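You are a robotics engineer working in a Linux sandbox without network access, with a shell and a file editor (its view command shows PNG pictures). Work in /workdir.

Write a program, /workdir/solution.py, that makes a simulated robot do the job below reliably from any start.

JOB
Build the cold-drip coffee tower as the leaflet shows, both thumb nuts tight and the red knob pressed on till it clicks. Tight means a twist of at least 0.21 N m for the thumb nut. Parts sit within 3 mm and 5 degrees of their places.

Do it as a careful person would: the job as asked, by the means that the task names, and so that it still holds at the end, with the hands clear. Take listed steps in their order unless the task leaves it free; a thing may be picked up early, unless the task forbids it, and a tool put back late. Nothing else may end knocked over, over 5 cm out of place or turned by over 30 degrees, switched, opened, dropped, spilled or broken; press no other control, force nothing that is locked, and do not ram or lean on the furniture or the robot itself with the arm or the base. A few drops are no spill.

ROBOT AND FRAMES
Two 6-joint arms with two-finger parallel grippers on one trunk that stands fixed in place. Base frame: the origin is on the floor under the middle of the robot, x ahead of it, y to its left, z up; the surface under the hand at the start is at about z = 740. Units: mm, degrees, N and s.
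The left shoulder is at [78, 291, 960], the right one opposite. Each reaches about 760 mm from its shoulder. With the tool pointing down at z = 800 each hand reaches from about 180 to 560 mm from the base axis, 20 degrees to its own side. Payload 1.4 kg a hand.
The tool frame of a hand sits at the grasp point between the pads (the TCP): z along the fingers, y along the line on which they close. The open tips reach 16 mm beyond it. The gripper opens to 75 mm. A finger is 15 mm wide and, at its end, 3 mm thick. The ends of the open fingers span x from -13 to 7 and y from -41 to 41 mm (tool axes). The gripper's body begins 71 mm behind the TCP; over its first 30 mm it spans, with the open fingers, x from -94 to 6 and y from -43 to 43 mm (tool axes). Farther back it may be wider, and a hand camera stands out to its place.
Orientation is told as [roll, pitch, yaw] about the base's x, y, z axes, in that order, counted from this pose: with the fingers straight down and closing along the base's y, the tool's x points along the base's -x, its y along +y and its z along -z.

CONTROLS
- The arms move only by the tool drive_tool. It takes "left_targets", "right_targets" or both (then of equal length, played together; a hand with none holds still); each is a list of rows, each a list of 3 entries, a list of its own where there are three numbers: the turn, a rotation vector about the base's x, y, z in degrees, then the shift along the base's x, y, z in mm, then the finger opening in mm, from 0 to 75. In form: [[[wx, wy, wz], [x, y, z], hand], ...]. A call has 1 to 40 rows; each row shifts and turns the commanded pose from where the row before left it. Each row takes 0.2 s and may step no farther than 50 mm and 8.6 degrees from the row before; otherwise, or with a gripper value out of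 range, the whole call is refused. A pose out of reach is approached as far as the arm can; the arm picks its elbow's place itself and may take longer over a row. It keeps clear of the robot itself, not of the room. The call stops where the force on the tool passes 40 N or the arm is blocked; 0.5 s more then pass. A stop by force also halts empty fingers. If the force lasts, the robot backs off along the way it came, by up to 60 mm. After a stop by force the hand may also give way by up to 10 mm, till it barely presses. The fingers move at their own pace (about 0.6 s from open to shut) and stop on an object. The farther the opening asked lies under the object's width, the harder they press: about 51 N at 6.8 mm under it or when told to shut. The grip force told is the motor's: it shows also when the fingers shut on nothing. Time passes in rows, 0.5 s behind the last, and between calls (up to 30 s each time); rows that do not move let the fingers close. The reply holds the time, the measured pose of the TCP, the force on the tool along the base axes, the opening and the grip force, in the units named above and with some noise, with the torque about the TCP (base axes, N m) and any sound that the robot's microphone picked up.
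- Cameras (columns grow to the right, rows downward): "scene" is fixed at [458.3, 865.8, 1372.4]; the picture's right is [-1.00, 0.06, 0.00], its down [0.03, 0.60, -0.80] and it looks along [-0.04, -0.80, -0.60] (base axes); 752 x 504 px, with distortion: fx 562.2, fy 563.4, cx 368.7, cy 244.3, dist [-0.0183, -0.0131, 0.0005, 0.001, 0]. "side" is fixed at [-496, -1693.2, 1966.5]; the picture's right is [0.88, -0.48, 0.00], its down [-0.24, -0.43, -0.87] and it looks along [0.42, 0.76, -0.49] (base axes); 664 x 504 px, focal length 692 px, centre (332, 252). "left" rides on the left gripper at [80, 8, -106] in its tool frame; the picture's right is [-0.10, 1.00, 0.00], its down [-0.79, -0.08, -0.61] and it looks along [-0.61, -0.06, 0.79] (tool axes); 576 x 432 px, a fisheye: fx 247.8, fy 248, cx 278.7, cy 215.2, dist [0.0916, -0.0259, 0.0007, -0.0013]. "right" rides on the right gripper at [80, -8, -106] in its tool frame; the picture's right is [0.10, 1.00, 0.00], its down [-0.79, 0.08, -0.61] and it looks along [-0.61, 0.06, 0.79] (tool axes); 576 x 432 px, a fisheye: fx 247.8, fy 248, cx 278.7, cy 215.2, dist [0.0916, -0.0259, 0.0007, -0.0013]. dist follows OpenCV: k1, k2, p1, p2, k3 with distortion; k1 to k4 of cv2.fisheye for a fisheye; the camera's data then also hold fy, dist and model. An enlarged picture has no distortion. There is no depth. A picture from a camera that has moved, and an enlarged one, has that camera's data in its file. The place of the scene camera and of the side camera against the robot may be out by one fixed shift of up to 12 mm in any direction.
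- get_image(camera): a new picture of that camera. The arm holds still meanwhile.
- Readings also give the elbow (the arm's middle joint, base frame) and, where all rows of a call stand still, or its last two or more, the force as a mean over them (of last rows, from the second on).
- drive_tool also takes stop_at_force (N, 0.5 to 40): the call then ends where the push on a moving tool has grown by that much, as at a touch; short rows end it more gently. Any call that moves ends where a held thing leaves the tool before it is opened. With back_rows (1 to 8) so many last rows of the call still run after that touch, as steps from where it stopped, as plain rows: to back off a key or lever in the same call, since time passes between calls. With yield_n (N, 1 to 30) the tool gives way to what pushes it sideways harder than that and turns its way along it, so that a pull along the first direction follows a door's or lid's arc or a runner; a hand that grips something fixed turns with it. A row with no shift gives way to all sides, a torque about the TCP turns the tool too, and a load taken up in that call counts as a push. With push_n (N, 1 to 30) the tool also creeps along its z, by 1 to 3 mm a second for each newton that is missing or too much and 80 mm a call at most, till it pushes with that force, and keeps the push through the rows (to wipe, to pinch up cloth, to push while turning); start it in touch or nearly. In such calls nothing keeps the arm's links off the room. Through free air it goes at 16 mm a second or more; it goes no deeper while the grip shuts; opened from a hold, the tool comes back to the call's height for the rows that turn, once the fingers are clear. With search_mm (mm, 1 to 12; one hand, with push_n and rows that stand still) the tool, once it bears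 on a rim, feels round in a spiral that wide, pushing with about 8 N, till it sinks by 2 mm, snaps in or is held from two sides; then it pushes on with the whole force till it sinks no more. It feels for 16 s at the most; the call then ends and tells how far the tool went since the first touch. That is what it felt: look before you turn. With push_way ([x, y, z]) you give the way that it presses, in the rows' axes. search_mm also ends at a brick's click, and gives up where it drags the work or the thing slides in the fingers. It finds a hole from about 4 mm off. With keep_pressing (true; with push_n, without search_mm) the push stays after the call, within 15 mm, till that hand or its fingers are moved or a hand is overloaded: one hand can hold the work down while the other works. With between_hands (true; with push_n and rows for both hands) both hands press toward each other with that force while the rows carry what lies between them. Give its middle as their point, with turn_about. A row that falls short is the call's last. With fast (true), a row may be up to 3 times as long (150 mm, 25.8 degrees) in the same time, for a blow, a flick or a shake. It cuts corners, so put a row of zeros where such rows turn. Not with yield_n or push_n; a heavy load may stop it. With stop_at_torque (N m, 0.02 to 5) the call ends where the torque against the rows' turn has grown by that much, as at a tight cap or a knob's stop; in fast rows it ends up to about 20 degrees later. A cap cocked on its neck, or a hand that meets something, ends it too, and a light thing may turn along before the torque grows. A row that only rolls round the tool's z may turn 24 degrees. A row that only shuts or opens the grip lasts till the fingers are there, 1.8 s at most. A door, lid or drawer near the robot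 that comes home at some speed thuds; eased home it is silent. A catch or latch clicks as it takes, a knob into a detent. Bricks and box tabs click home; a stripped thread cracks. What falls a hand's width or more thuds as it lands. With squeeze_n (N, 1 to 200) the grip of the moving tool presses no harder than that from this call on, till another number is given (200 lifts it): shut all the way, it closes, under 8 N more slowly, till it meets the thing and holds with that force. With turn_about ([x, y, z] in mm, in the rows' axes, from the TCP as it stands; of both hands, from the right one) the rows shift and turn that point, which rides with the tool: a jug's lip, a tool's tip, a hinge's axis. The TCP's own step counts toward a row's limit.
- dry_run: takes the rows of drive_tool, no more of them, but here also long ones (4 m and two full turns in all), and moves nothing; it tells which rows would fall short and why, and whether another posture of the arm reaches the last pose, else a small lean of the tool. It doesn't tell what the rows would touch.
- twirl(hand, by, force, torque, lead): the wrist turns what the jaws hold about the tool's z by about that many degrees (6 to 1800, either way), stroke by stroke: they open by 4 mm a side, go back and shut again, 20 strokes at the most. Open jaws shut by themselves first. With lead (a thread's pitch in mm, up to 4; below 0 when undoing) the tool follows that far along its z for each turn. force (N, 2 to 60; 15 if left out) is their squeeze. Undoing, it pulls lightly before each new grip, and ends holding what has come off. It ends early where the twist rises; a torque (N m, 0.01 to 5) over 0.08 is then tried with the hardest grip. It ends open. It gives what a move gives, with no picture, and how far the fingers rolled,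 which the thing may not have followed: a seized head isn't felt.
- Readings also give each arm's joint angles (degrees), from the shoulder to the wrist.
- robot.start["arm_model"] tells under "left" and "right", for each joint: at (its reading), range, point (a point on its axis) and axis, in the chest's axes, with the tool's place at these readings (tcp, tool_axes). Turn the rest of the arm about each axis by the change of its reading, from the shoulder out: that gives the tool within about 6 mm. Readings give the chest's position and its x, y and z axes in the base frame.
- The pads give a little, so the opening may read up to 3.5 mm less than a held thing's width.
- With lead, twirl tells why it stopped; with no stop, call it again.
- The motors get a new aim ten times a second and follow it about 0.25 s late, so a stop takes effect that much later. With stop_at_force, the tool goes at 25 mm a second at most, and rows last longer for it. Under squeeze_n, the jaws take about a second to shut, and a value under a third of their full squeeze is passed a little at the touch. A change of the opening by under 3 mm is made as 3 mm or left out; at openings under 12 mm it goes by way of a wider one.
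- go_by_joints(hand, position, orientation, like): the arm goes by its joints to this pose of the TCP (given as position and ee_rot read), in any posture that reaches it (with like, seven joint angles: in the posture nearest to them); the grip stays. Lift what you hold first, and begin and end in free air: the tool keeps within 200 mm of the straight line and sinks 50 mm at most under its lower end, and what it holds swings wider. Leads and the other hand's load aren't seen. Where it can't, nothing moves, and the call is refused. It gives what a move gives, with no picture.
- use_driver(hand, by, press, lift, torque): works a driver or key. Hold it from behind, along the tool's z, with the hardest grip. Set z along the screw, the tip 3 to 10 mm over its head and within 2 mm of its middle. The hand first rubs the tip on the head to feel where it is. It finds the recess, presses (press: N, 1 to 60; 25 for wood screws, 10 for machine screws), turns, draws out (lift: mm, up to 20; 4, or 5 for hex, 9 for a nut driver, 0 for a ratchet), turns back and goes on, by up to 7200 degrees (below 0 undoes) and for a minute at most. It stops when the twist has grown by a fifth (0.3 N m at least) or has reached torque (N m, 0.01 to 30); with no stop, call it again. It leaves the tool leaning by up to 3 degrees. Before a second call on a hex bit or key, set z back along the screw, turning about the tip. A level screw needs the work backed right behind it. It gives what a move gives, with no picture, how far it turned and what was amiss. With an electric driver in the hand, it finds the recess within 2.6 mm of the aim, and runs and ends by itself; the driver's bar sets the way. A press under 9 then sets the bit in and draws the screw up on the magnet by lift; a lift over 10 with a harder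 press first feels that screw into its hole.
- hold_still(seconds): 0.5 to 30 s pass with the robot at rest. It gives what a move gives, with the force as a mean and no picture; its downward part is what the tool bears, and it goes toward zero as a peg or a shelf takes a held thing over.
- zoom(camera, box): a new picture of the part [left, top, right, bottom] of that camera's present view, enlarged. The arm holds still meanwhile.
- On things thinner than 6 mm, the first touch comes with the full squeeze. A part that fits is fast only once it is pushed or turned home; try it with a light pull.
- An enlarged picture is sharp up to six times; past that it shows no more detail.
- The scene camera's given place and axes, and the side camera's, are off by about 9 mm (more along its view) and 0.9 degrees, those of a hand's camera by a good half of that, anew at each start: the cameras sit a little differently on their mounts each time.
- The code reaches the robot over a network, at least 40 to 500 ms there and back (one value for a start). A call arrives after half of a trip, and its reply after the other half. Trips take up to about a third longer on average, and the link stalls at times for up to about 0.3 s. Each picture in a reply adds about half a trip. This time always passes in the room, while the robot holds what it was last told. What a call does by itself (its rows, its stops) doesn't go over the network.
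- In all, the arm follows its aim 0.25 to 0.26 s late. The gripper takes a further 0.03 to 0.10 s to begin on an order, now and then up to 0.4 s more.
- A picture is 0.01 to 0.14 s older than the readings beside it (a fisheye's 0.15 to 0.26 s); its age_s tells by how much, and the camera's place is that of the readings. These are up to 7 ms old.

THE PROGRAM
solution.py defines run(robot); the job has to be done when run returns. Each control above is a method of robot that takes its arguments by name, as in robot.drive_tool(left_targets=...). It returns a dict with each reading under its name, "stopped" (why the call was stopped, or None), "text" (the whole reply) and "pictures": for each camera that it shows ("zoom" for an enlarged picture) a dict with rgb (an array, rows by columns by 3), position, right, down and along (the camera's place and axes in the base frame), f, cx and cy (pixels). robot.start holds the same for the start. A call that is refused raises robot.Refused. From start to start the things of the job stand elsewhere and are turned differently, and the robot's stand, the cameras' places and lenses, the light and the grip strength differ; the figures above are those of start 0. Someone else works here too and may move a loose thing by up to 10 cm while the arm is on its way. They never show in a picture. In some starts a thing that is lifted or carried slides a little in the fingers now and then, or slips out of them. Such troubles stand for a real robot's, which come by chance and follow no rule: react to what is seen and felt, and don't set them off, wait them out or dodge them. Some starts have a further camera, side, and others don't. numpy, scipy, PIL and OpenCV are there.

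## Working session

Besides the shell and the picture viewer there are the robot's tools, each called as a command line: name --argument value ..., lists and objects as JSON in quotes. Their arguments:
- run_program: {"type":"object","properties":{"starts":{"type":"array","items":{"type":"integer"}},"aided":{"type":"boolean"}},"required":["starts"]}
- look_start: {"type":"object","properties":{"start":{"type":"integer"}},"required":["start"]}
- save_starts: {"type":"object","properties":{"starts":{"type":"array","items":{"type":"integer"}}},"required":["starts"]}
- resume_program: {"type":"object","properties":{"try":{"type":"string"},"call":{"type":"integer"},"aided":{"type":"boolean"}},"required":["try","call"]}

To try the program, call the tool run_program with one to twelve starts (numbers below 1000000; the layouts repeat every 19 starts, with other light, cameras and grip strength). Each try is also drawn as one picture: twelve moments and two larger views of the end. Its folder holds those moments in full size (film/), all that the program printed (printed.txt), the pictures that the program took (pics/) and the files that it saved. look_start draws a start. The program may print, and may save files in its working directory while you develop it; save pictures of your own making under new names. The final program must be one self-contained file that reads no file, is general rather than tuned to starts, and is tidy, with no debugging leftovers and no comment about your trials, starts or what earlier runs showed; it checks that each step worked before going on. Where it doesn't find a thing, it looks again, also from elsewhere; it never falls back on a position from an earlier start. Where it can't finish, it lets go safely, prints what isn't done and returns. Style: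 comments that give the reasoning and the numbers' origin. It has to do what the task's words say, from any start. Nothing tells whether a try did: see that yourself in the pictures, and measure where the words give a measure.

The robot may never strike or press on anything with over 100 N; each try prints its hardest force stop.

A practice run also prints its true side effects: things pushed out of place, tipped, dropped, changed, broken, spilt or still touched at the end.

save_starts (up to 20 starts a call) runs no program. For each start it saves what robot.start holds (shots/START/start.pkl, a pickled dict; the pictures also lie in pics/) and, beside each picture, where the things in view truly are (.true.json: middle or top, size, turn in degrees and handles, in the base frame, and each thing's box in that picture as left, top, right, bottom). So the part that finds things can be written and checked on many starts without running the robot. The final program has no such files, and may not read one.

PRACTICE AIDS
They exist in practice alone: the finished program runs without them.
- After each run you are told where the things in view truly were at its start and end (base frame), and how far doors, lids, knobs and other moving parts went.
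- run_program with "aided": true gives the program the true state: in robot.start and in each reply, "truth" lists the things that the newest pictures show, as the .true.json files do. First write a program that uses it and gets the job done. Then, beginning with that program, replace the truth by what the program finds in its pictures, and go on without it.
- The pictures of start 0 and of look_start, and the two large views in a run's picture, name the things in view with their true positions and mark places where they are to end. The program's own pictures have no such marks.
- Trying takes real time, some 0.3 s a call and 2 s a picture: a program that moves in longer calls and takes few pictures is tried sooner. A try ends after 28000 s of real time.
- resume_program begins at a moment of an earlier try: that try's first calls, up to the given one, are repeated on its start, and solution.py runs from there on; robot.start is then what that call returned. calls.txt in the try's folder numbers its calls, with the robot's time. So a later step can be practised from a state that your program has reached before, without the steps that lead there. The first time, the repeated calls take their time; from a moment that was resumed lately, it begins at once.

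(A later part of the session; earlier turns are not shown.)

```bash
cd /workdir && cat dev/src/40_vision.py dev/src/45_search.py dev/src/50_arm.py
```

```text
# ---------------------------------------------------------------------------
# Measuring in pictures: a part's edges are drawn where it is expected and
# pulled onto the edges that the picture shows.
# ---------------------------------------------------------------------------

class Lens:
    """Maps points in a camera's axes to the pixels of one of its pictures."""

    def __init__(self, picture):
        self.focal = np.array([picture["f"], picture.get("fy", picture["f"])])
        self.centre = np.array([picture["cx"], picture["cy"]])
        self.size = np.array(picture["rgb"].shape[1::-1])
        self.fisheye = picture.get("model") == "fisheye"
        self.dist = picture.get("dist", np.zeros(5))

    def pixels(self, points):
        flat, depth = points[..., :2], points[..., 2:]
        if self.fisheye:
            out = np.linalg.norm(flat, axis=-1, keepdims=True) + 1e-9
            angle = np.minimum(np.arctan2(out, depth), 1.5)
            flat = flat / out * angle * np.polyval([*self.dist[::-1], 1], angle ** 2)
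        else:
            k1, k2, p1, p2, k3 = self.dist
            flat = flat / np.maximum(depth, 1e-3)
            square = np.minimum((flat ** 2).sum(axis=-1, keepdims=True), 1.5)
            flat = (flat * (np.polyval([k3, k2, k1, 1], square) + 2 * flat @ [[p2], [p1]])
                    + square * (p2, p1))
        return self.centre + self.focal * flat

    def shows(self, points, border=4):
        """In the picture, and within the 63 degrees past which a fisheye's image circle darkens."""
        pixels = self.pixels(points)
        return ((pixels > border).all(axis=-1) & (pixels < self.size - 1 - border).all(axis=-1)
                & (points[..., 2] > 0.45 * np.linalg.norm(points, axis=-1)))


def camera_pose(picture):
    return pose(picture["position"], frame(picture["right"], picture["down"], picture["along"]))


class Camera(Frame):
    def __init__(self, belief, name, picture, arm=None):
        super().__init__(belief)
        self.name, self.lens = name, Lens(picture)
        # The task gives 9 mm and 0.9 degrees for a fixed camera and a good half of that for a hand's.
        if arm:
            self.put(arm, inverse(arm.read) @ camera_pose(picture), [5, 5, 6, 0.5, 0.5, 0.5])
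        else:
            self.put(None, camera_pose(picture), [10, 10, 14, 0.9, 0.9, 0.9])

    def box(self, points):
        """The square to enlarge so that it holds the points, or None if they are out of view."""
        points = carry(inverse(self.pose()), points)
        pixels = self.lens.pixels(points[self.lens.shows(points)])
        if len(pixels) == 0:
            return None
        # Enlarging more than six times shows no more detail.
        half = np.clip(np.ptp(pixels, axis=0).max() / 2, self.lens.size[0] / 12, self.lens.size[1] / 2 - 1)
        middle = np.clip((pixels.min(axis=0) + pixels.max(axis=0)) / 2, half, self.lens.size - 1 - half)
        return [int(value) for value in (*(middle - half), *(middle + half))]


def sample(image, pixels, mode=cv2.INTER_LINEAR):
    pixels = pixels.astype(np.float32)
    return cv2.remap(image, pixels[..., 0], pixels[..., 1], mode, borderMode=cv2.BORDER_REPLICATE)


def blurred(image, sigma):
    return cv2.GaussianBlur(image, (0, 0), sigma)


def doubled(normals):
    """Directions at twice their angle, so that light-to-dark and dark-to-light count alike."""
    x, y = normals[..., 0], normals[..., 1]
    return np.stack([x * x - y * y, 2 * x * y], axis=-1)


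def edge_field(image, faint):
    """Each pixel's doubled edge normal, of length near 1 where the contrast is well over faint."""
    slopes = np.stack([cv2.Sobel(image, cv2.CV_32F, *order, scale=1 / 8) for order in ((1, 0), (0, 1))], axis=-1)
    field = doubled(slopes).sum(axis=2)
    return field / (np.linalg.norm(field, axis=-1, keepdims=True) + faint ** 2)


class View:
    """One picture. It is kept as log colour, in which neither exposure nor colour cast changes an edge."""

    FAINT = 0.035       # change of log colour per pixel that wood grain and noise stay under

    def __init__(self, camera, picture):
        self.camera, self.lens = camera, Lens(picture)
        self.image = blurred(np.log(picture["rgb"].astype(np.float32) + 16), 0.8)
        self.field = edge_field(self.image, self.FAINT)

    def draw(self, T, points, ways):
        """Pixels and normals of edge points, and the pixels that each moves per mm or degree of the part."""
        pixels = self.lens.pixels(carry(T, points))
        motion = np.stack([self.lens.pixels(carry(T, points + step)) - pixels for step in np.eye(3) * 0.1], 2) * 10
        tangents = np.einsum("nij,nj->ni", motion, ways)
        normals = tangents[:, ::-1] * (1, -1) / (np.linalg.norm(tangents, axis=1, keepdims=True) + 1e-9)
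        across = np.einsum("ni,nij->nj", normals, motion)
        return pixels, normals, np.c_[across, np.radians(np.cross(points, across))]

    def slide(self, pixels, normals, spread):
        """The shift, within 3.5 spreads, that lays the drawn edges best on the picture's, and its grain."""
        step = max(1.0, spread / 7)
        line = np.arange(-25, 26) * step
        shifts = np.stack(np.meshgrid(*[line[np.abs(line) <= 3.5 * spread + 2]] * 2), axis=-1).reshape(-1, 2)
        few = slice(None, None, len(pixels) // 150 + 1)
        field = sample(blurred(self.field, step), pixels[few] + shifts[:, None])
        score = (field * doubled(normals[few])).sum(axis=2).mean(axis=1)
        score *= 1 - 0.02 * (shifts ** 2).sum(axis=1) / (spread + 1) ** 2      # ties go to the nearer one
        return shifts[score.argmax()], step

    def nearest_edges(self, pixels, normals, sigma):
        """Along each normal: the offset to the picture's edge, and how sure that match is (0 to 1)."""
        offsets = np.arange(-int(2.5 * sigma) - 2.5, int(2.5 * sigma) + 2.6, 0.5)
        lines = pixels[:, None] + offsets[:, None] * normals[:, None]
        aside = (normals[:, ::-1] * (1, -1))[:, None]
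        profile = np.mean([sample(self.image, lines + k * aside, cv2.INTER_CUBIC) for k in (-1.5, 0, 1.5)], axis=0)
        contrast = np.linalg.norm(profile[:, 2:] - profile[:, :-2], axis=2)
        before, here, after = contrast[:, :-2], contrast[:, 1:-1], contrast[:, 2:]
        peak = (here > before) & (here >= after)
        offsets = offsets[2:-2] + peak * 0.25 * (before - after) / np.minimum(before + after - 2 * here, -1e-6)
        parallel = (sample(self.field, lines[:, 2:-2]) * doubled(normals)[:, None]).sum(axis=2)
        weights = peak * np.maximum(parallel, 0) * np.exp(-0.5 * (offsets / sigma) ** 2)
        total = weights.sum(axis=1)
        return (weights * offsets).sum(axis=1) / (total + 1e-9), np.minimum(total / 0.5, 1)

    def fit(self, T, cov, points, ways):
        """Fit a part that is expected at T (camera axes) with the given covariance.

        Returns what the picture tells about the part's twist from T, as information
        matrix and pull, and the share of the edge points that found an edge.
        """
        prior = np.linalg.inv(cov + 1e-6 * np.eye(6))
        pixels, normals, slopes = self.draw(T, points, ways)
        spread = np.sqrt(np.percentile(np.einsum("ni,ij,nj->n", slopes, cov, slopes), 85))
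        shift, step = self.slide(pixels, normals, spread)
        offsets, sure = normals @ shift, np.ones(len(points))
        # Sizes are known to about 0.15 mm and edges to 0.3 px. These errors are shared by
        # neighbouring points, so all points together count as no more than 16.
        noise = np.hypot(0.3, 0.15 * np.median(np.linalg.norm(slopes[:, :3], axis=1)))
        share = min(16 / len(points), 0.2)
        # Growing the part by 0.1 mm is a seventh unknown: it keeps size from passing for distance.
        outward = points - points.mean(axis=0)
        outward *= 0.1 / np.sqrt((outward ** 2).sum(axis=1).mean())
        twist = np.zeros(6)
        widest = max(2.0 * step, 0.4 * spread, 2.0 * noise, 1.5)
        for i, sigma in enumerate([step, *np.geomspace(widest, max(noise, 0.8), 6)]):
            if i:
                pixels, normals, slopes = self.draw(nudged(T, twist), points, ways)
                offsets, sure = self.nearest_edges(pixels, normals, sigma)
            weights = sure * share / noise ** 2
            growth = (slopes[:, :3] * outward).sum(axis=1)
            mixed = slopes.T @ (weights * growth)
            weighted = slopes.T * weights - np.outer(mixed, weights * growth) / (1 + weights @ growth ** 2)
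            information, pull = weighted @ slopes, weighted @ (offsets + slopes @ twist)
            twist = np.linalg.solve(information + prior, pull)
        return Fit(information, pull, sure.mean(), np.sqrt(twist @ prior @ twist))


# A measurement of a pose; surprise is how many standard deviations it lies from the expected one.
Fit = collections.namedtuple("Fit", "information pull quality surprise")


# ---------------------------------------------------------------------------
# Finding things: pictures are laid flat on level planes, where a standing
# part shows as circles of known size and height round a known colour.
# ---------------------------------------------------------------------------

# Per kind: circles (radius, height); rings on which its colour is sampled; that colour as log
# brightness, red over green and green over blue, each against the wooden top; and its spread.
SIGNS = {
    "base": ([(33, 16), (29.5, 16)], [(24, 16), (42, 16)], (0.2, -0.16, -0.2), (0.3, 0.08, 0.1)),
    "shelf": ([(20, 12)], [(24, 12)], (-0.43, 0.05, -0.08), (0.25, 0.08, 0.1)),
    "long": ([(9, 110)], [(2, 42), (2, 78)], (-0.88, -0.14, -0.24), (0.3, 0.1, 0.12)),
    "short": ([(9, 78)], [(2, 28), (2, 64)], (-0.62, 0.17, 0.8), (0.35, 0.12, 0.3)),
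    "carafe": ([(28.5, 42), (28.5, 58)], [(28, 50)], (-0.08, -0.04, -0.03), (0.25, 0.07, 0.08)),
    "cup": ([(28.5, 54), (28.5, 64)], [(28, 58)], (-0.2, 0.18, -0.11), (0.3, 0.17, 0.08)),
    "reservoir": ([(28.5, 64), (28.5, 78)], [(28, 70)], (-0.15, -0.23, -0.36), (0.3, 0.13, 0.18)),
    "mesh": ([(24, 3), (20, 3), (6, 28)], [(15, 3)], (-0.2, -0.18, -0.24), (0.25, 0.08, 0.1)),
    "disc": ([(27.5, 16), (3.5, 16)], [(23, 16), (7, 16)], (0.03, -0.14, -0.19), (0.3, 0.08, 0.1)),
    "collar": ([(27.5, 16), (15.5, 16)], [(22, 16)], (0.28, -0.15, -0.18), (0.3, 0.08, 0.1)),
    "lid": ([(27.5, 16), (5.3, 16)], [(22, 16), (12, 16)], (-0.57, -0.19, -0.23), (0.25, 0.08, 0.1)),
    "nut": ([(14, 12), (4.5, 12)], [(10, 12)], (-0.25, 0.05, 0.5), (0.35, 0.08, 0.2)),
    "knob": ([(12, 12)], [(7, 12)], (-0.35, 0.55, -0.25), (0.3, 0.25, 0.12)),
}


def tint(colour):
    return np.stack([colour.mean(axis=-1), colour[..., 0] - colour[..., 1], colour[..., 1] - colour[..., 2]], axis=-1)


def likeness(tints, expected, spread):
    return np.exp(-0.5 * (((tints - expected) / spread) ** 2).mean(axis=-1))


class Search:
    """Scores from 0 to 1, over a grid on the table, for kinds of part standing there."""

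    STEP = 1.5

    def __init__(self, kinds, x0=140, x1=780, y0=-660, y1=660):
        self.grid = np.stack(np.meshgrid(np.arange(x0, x1, self.STEP), np.arange(y0, y1, self.STEP)), axis=-1)
        self.scores = {kind: [] for kind in kinds}
        self.paper, self.views = [], []

    def kernel(self, radius):
        """A soft ring that sums to one, and the doubled normals on it."""
        line = np.arange(-int(radius / self.STEP) - 3, int(radius / self.STEP) + 4) * self.STEP
        offsets = np.stack(np.meshgrid(line, line), axis=-1)
        distance = np.linalg.norm(offsets, axis=-1, keepdims=True) + 1e-9
        weights = np.exp(-0.5 * ((distance[..., 0] - radius) / 0.8) ** 2)
        return weights / weights.sum(), doubled(offsets / distance)

    def add(self, view):
        back = inverse(view.camera.pose())
        self.views.append((view, back))
        coarse = carry(back, np.pad(self.grid[::16, ::16], ((0, 0), (0, 0), (0, 1)), constant_values=TABLE))
        rows, columns = np.nonzero(view.lens.shows(coarse))
        if len(rows) == 0:
            return
        window = tuple(slice(max(16 * index.min() - 48, 0), 16 * index.max() + 48) for index in (rows, columns))
        tints = tint(view.image[::6, ::6]).reshape(-1, 3)
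        wood = tints[np.abs(tints[:, 1] + tints[:, 2] - 0.55) < 0.27]       # the top is the one large warm area
        if len(wood) < 50:
            return

        @functools.cache
        def level(z):
            points = carry(back, np.pad(self.grid[window], ((0, 0), (0, 0), (0, 1)), constant_values=TABLE + z))
            image = sample(view.image, view.lens.pixels(points))
            return tint(image) - np.median(wood, axis=0), edge_field(image, 0.03), view.lens.shows(points)

        def whole(values, seen):
            spread = np.full(self.grid.shape[:2], np.nan, np.float16)
            spread[window] = np.where(seen, values, np.nan)
            return spread

        self.paper.append(whole(likeness(level(3)[0], (0.25, -0.16, -0.2), (0.3, 0.08, 0.1)), level(3)[2]))
        for kind, scores in self.scores.items():
            circles, rings, colour, spread = SIGNS[kind]
            edges, seen = 0, True
            for radius, z in circles:
                weights, normals = self.kernel(radius)
                edges += sum(cv2.filter2D(level(z)[1][..., i], -1, weights * normals[..., i]) for i in (0, 1))
                seen &= cv2.filter2D(level(z)[2].astype(np.float32), -1, weights) > 0.9
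            alike = [likeness(cv2.filter2D(level(z)[0], -1, self.kernel(r)[0]), colour, spread) for r, z in rings]
            score = np.maximum(edges / len(circles), 0) * np.min(alike, axis=0)
            # Views agree only to some 3 mm, so each lends its score to the neighbourhood.
            scores.append(whole(blurred(cv2.dilate(score, np.ones((5, 5))), 1.5), seen))

    @staticmethod
    def merged(layers):
        """Half the best view and half the mean: a thing may be hidden in some views, but shows in more than one."""
        layers = np.array(layers, np.float32)
        count = np.isfinite(layers).sum(axis=0)
        layers = np.nan_to_num(layers)
        return (layers.max(axis=0) + layers.sum(axis=0) / (count + 0.5)) / 2

    def candidates(self, kind, allowed=True):
        """The best few places for this kind, as score, x and y."""
        if not self.scores[kind]:
            return []
        score, found = self.merged(self.scores[kind]) * allowed, []
        for _ in range(5):
            best = np.unravel_index(score.argmax(), score.shape)
            found.append((float(score[best]), *self.grid[best]))
            score[np.linalg.norm(self.grid - self.grid[best], axis=-1) < 30] = 0
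        return found

    def heading(self, shape, x, y):
        """The turn at which a slab's edges agree best with the views."""
        yaws = np.arange(0, 180, 3)
        agreement = np.zeros(len(yaws))
        for view, back in self.views:
            if view.lens.shows(carry(back, (x, y, TABLE))):
                field = blurred(view.field, 3 * view.lens.focal[0] / 400)       # by 3 mm at the usual distance
                for i, yaw in enumerate(yaws):
                    T = back @ upright(x, y, yaw)
                    points, ways = shape.edges(inverse(T)[:3, 3], 8)
                    pixels, normals, _ = view.draw(T, points, ways)
                    shown = view.lens.shows(carry(T, points))
                    agreement[i] += (sample(field, pixels[None])[0] * doubled(normals))[shown].sum()
        return yaws[agreement.argmax()]

    def leaflet(self):
        """The x of the leaflet's foot and the y of its left end.

        Its foot is a 420 mm line with paper behind, wood before and wood past its left end.
        """
        paper = self.merged(self.paper)
        behind, before, length, beside = (int(size / self.STEP) for size in (20, 20, 420, 60))
        kernel = np.zeros((length + beside, before + behind))
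        kernel[:length, before:], kernel[:length, :before], kernel[length:, before:] = 1, -1, -2
        score = cv2.filter2D(paper, -1, kernel / length / behind, anchor=(before, length), borderType=0)
        score[(self.grid[..., 0] < 450) | (self.grid[..., 1] > 400)] = 0       # a white table stands on the left
        best = np.unravel_index(score.argmax(), score.shape)
        return (float(score[best]), *self.grid[best])


# ---------------------------------------------------------------------------
# The arms
# ---------------------------------------------------------------------------

class Arm:
    """One arm. Its methods take and give true poses; only read and aim are as the motors tell.

    The true joint angles differ from the read ones by an offset, a part that grows with
    the angle (sag), and play that changes as the joint moves. The belief holds all three.
    """

    MIDDLE = np.array([0, 10, 100, 40, 0, 0])               # angles of a usual working posture
    PLAY = np.array([0.15, 0.15, 0.15, 0.3, 0.3, 0.3])      # what the other two leave unexplained

    def __init__(self, cell, side):
        start, belief = cell.robot.start, cell.belief
        self.cell, self.side, self.sign = cell, side, 1 if side == "left" else -1
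        self.chain = Chain(start["arm_model"][side], start["chest position"])
        self.offset, self.sag = belief.add([2, 2, 2, 2.5, 2.5, 4]), belief.add([0.5] * 6)
        self.play, self.shift = belief.add(self.PLAY), belief.add([2, 2, 2])
        self.angles = self.chain.angles(self.chain.start)[0]
        self.note(start)
        self.aim, self.opening, self.held = self.read, OPEN, None
        self.camera = Camera(belief, side, start["pictures"][side], self)

    def note(self, reply):
        roll, pitch, yaw = reply[self.side + "_ee_rot"]
        R = rot((0, 0, yaw)) @ rot((0, pitch, 0)) @ rot((roll, 0, 0)) @ DOWN
        self.note_pose(pose(reply[self.side + "_position"], R))
        self.width = reply[self.side + "_grip_width"]

    def note_pose(self, read):
        angles = self.chain.angles(read)[0]
        self.cell.belief.fade(self.play, np.exp(-np.abs(angles - self.angles) / 15), self.PLAY)
        self.read, self.angles = read, angles

    def error(self, angles, mean):
        return mean[self.offset] + mean[self.play] + mean[self.sag] * np.radians(angles - self.MIDDLE)

    def tool(self, angles, mean=None):
        mean = self.cell.belief.mean if mean is None else mean
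        return shifted(self.chain.tool(angles + self.error(angles, mean)), mean[self.shift])

    def pose(self, mean=None):
        return self.tool(self.angles, mean)

    def slots(self):
        return np.r_[self.offset, self.sag, self.play, self.shift]

    def solve(self, T):
        """The angles, as they would be read, that bring the tool truly to T."""
        mean = self.cell.belief.mean
        true = self.chain.angles(shifted(T, -mean[self.shift]))[0]
        return true - self.error(true - self.error(true, mean), mean)

    def leeway(self, angles):
        """Degrees to the nearest joint limit. Under 15 degrees of bend the elbow counts as stretched."""
        return min((angles - self.chain.low).min(), (self.chain.high - angles).min(), angles[2] - 15)

    def rows(self, path):
        """Rows that take the aim through these read poses."""
        rows = []
        for T in path:
            turn, shift = rotvec(T[:3, :3] @ self.aim[:3, :3].T), T[:3, 3] - self.aim[:3, 3]
            rows.append([turn.tolist(), shift.tolist(), float(self.opening)])
            self.aim = T
        return rows

    def line(self, T, step=25):
        """Read poses on the straight way from the aim to the true pose T."""
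        return between(self.aim, self.chain.tool(self.solve(T)), step, 6)

    def go(self, T, step=25, rest=2, **options):
        return self.cell.drive({self: self.line(T, step)}, rest, **options)

    def trust(self):
        """Count further moves from where the tool is, which takes out the soft joints' droop."""
        self.aim = self.read

    def settle(self, T, within=1.5, tries=3):
        """Bring the tool to T in free air. Friction leaves each try about a millimetre off."""
        for _ in range(tries):
            distance, angle = gap(self.pose(), T)
            if distance < within and angle < within:
                return
            self.trust()
            self.go(T)

    def jaws(self, opening, **options):
        self.opening = opening
        return self.cell.drive({self: [self.aim]}, 2, **options)

    def vantage(self, target, heading, dip, distance):
        """The tool pose from which the hand's camera looks at the target along this heading and dip.

        The sight line runs 18 degrees off the tool's z, clear of the fingertips at 33.
        """
        R = attitude(heading, 72 - dip)
        eye = target - distance * rot((0, 0, heading)) @ rot((0, dip, 0))[:, 0]
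        return pose(eye - R @ self.camera.relative()[:3, 3], R)

    def bearing(self, point):
        """The heading along which the arm reaches straight out to the point."""
        return np.degrees(np.arctan2(*(point[:2] - self.chain.foot[:2])[::-1]))

    def balls(self, T=None, opening=None):
        """Hand and links as the other arm has to avoid them, with the controller's own margin."""
        T = self.pose() if T is None else T
        hand = hand_balls(self.opening if opening is None else opening)
        return np.vstack([np.c_[carry(T, hand[:, :3]), hand[:, 3] + 12],
                          self.chain.balls(self.chain.angles(T)[0]) + (0, 0, 0, 12)])
```

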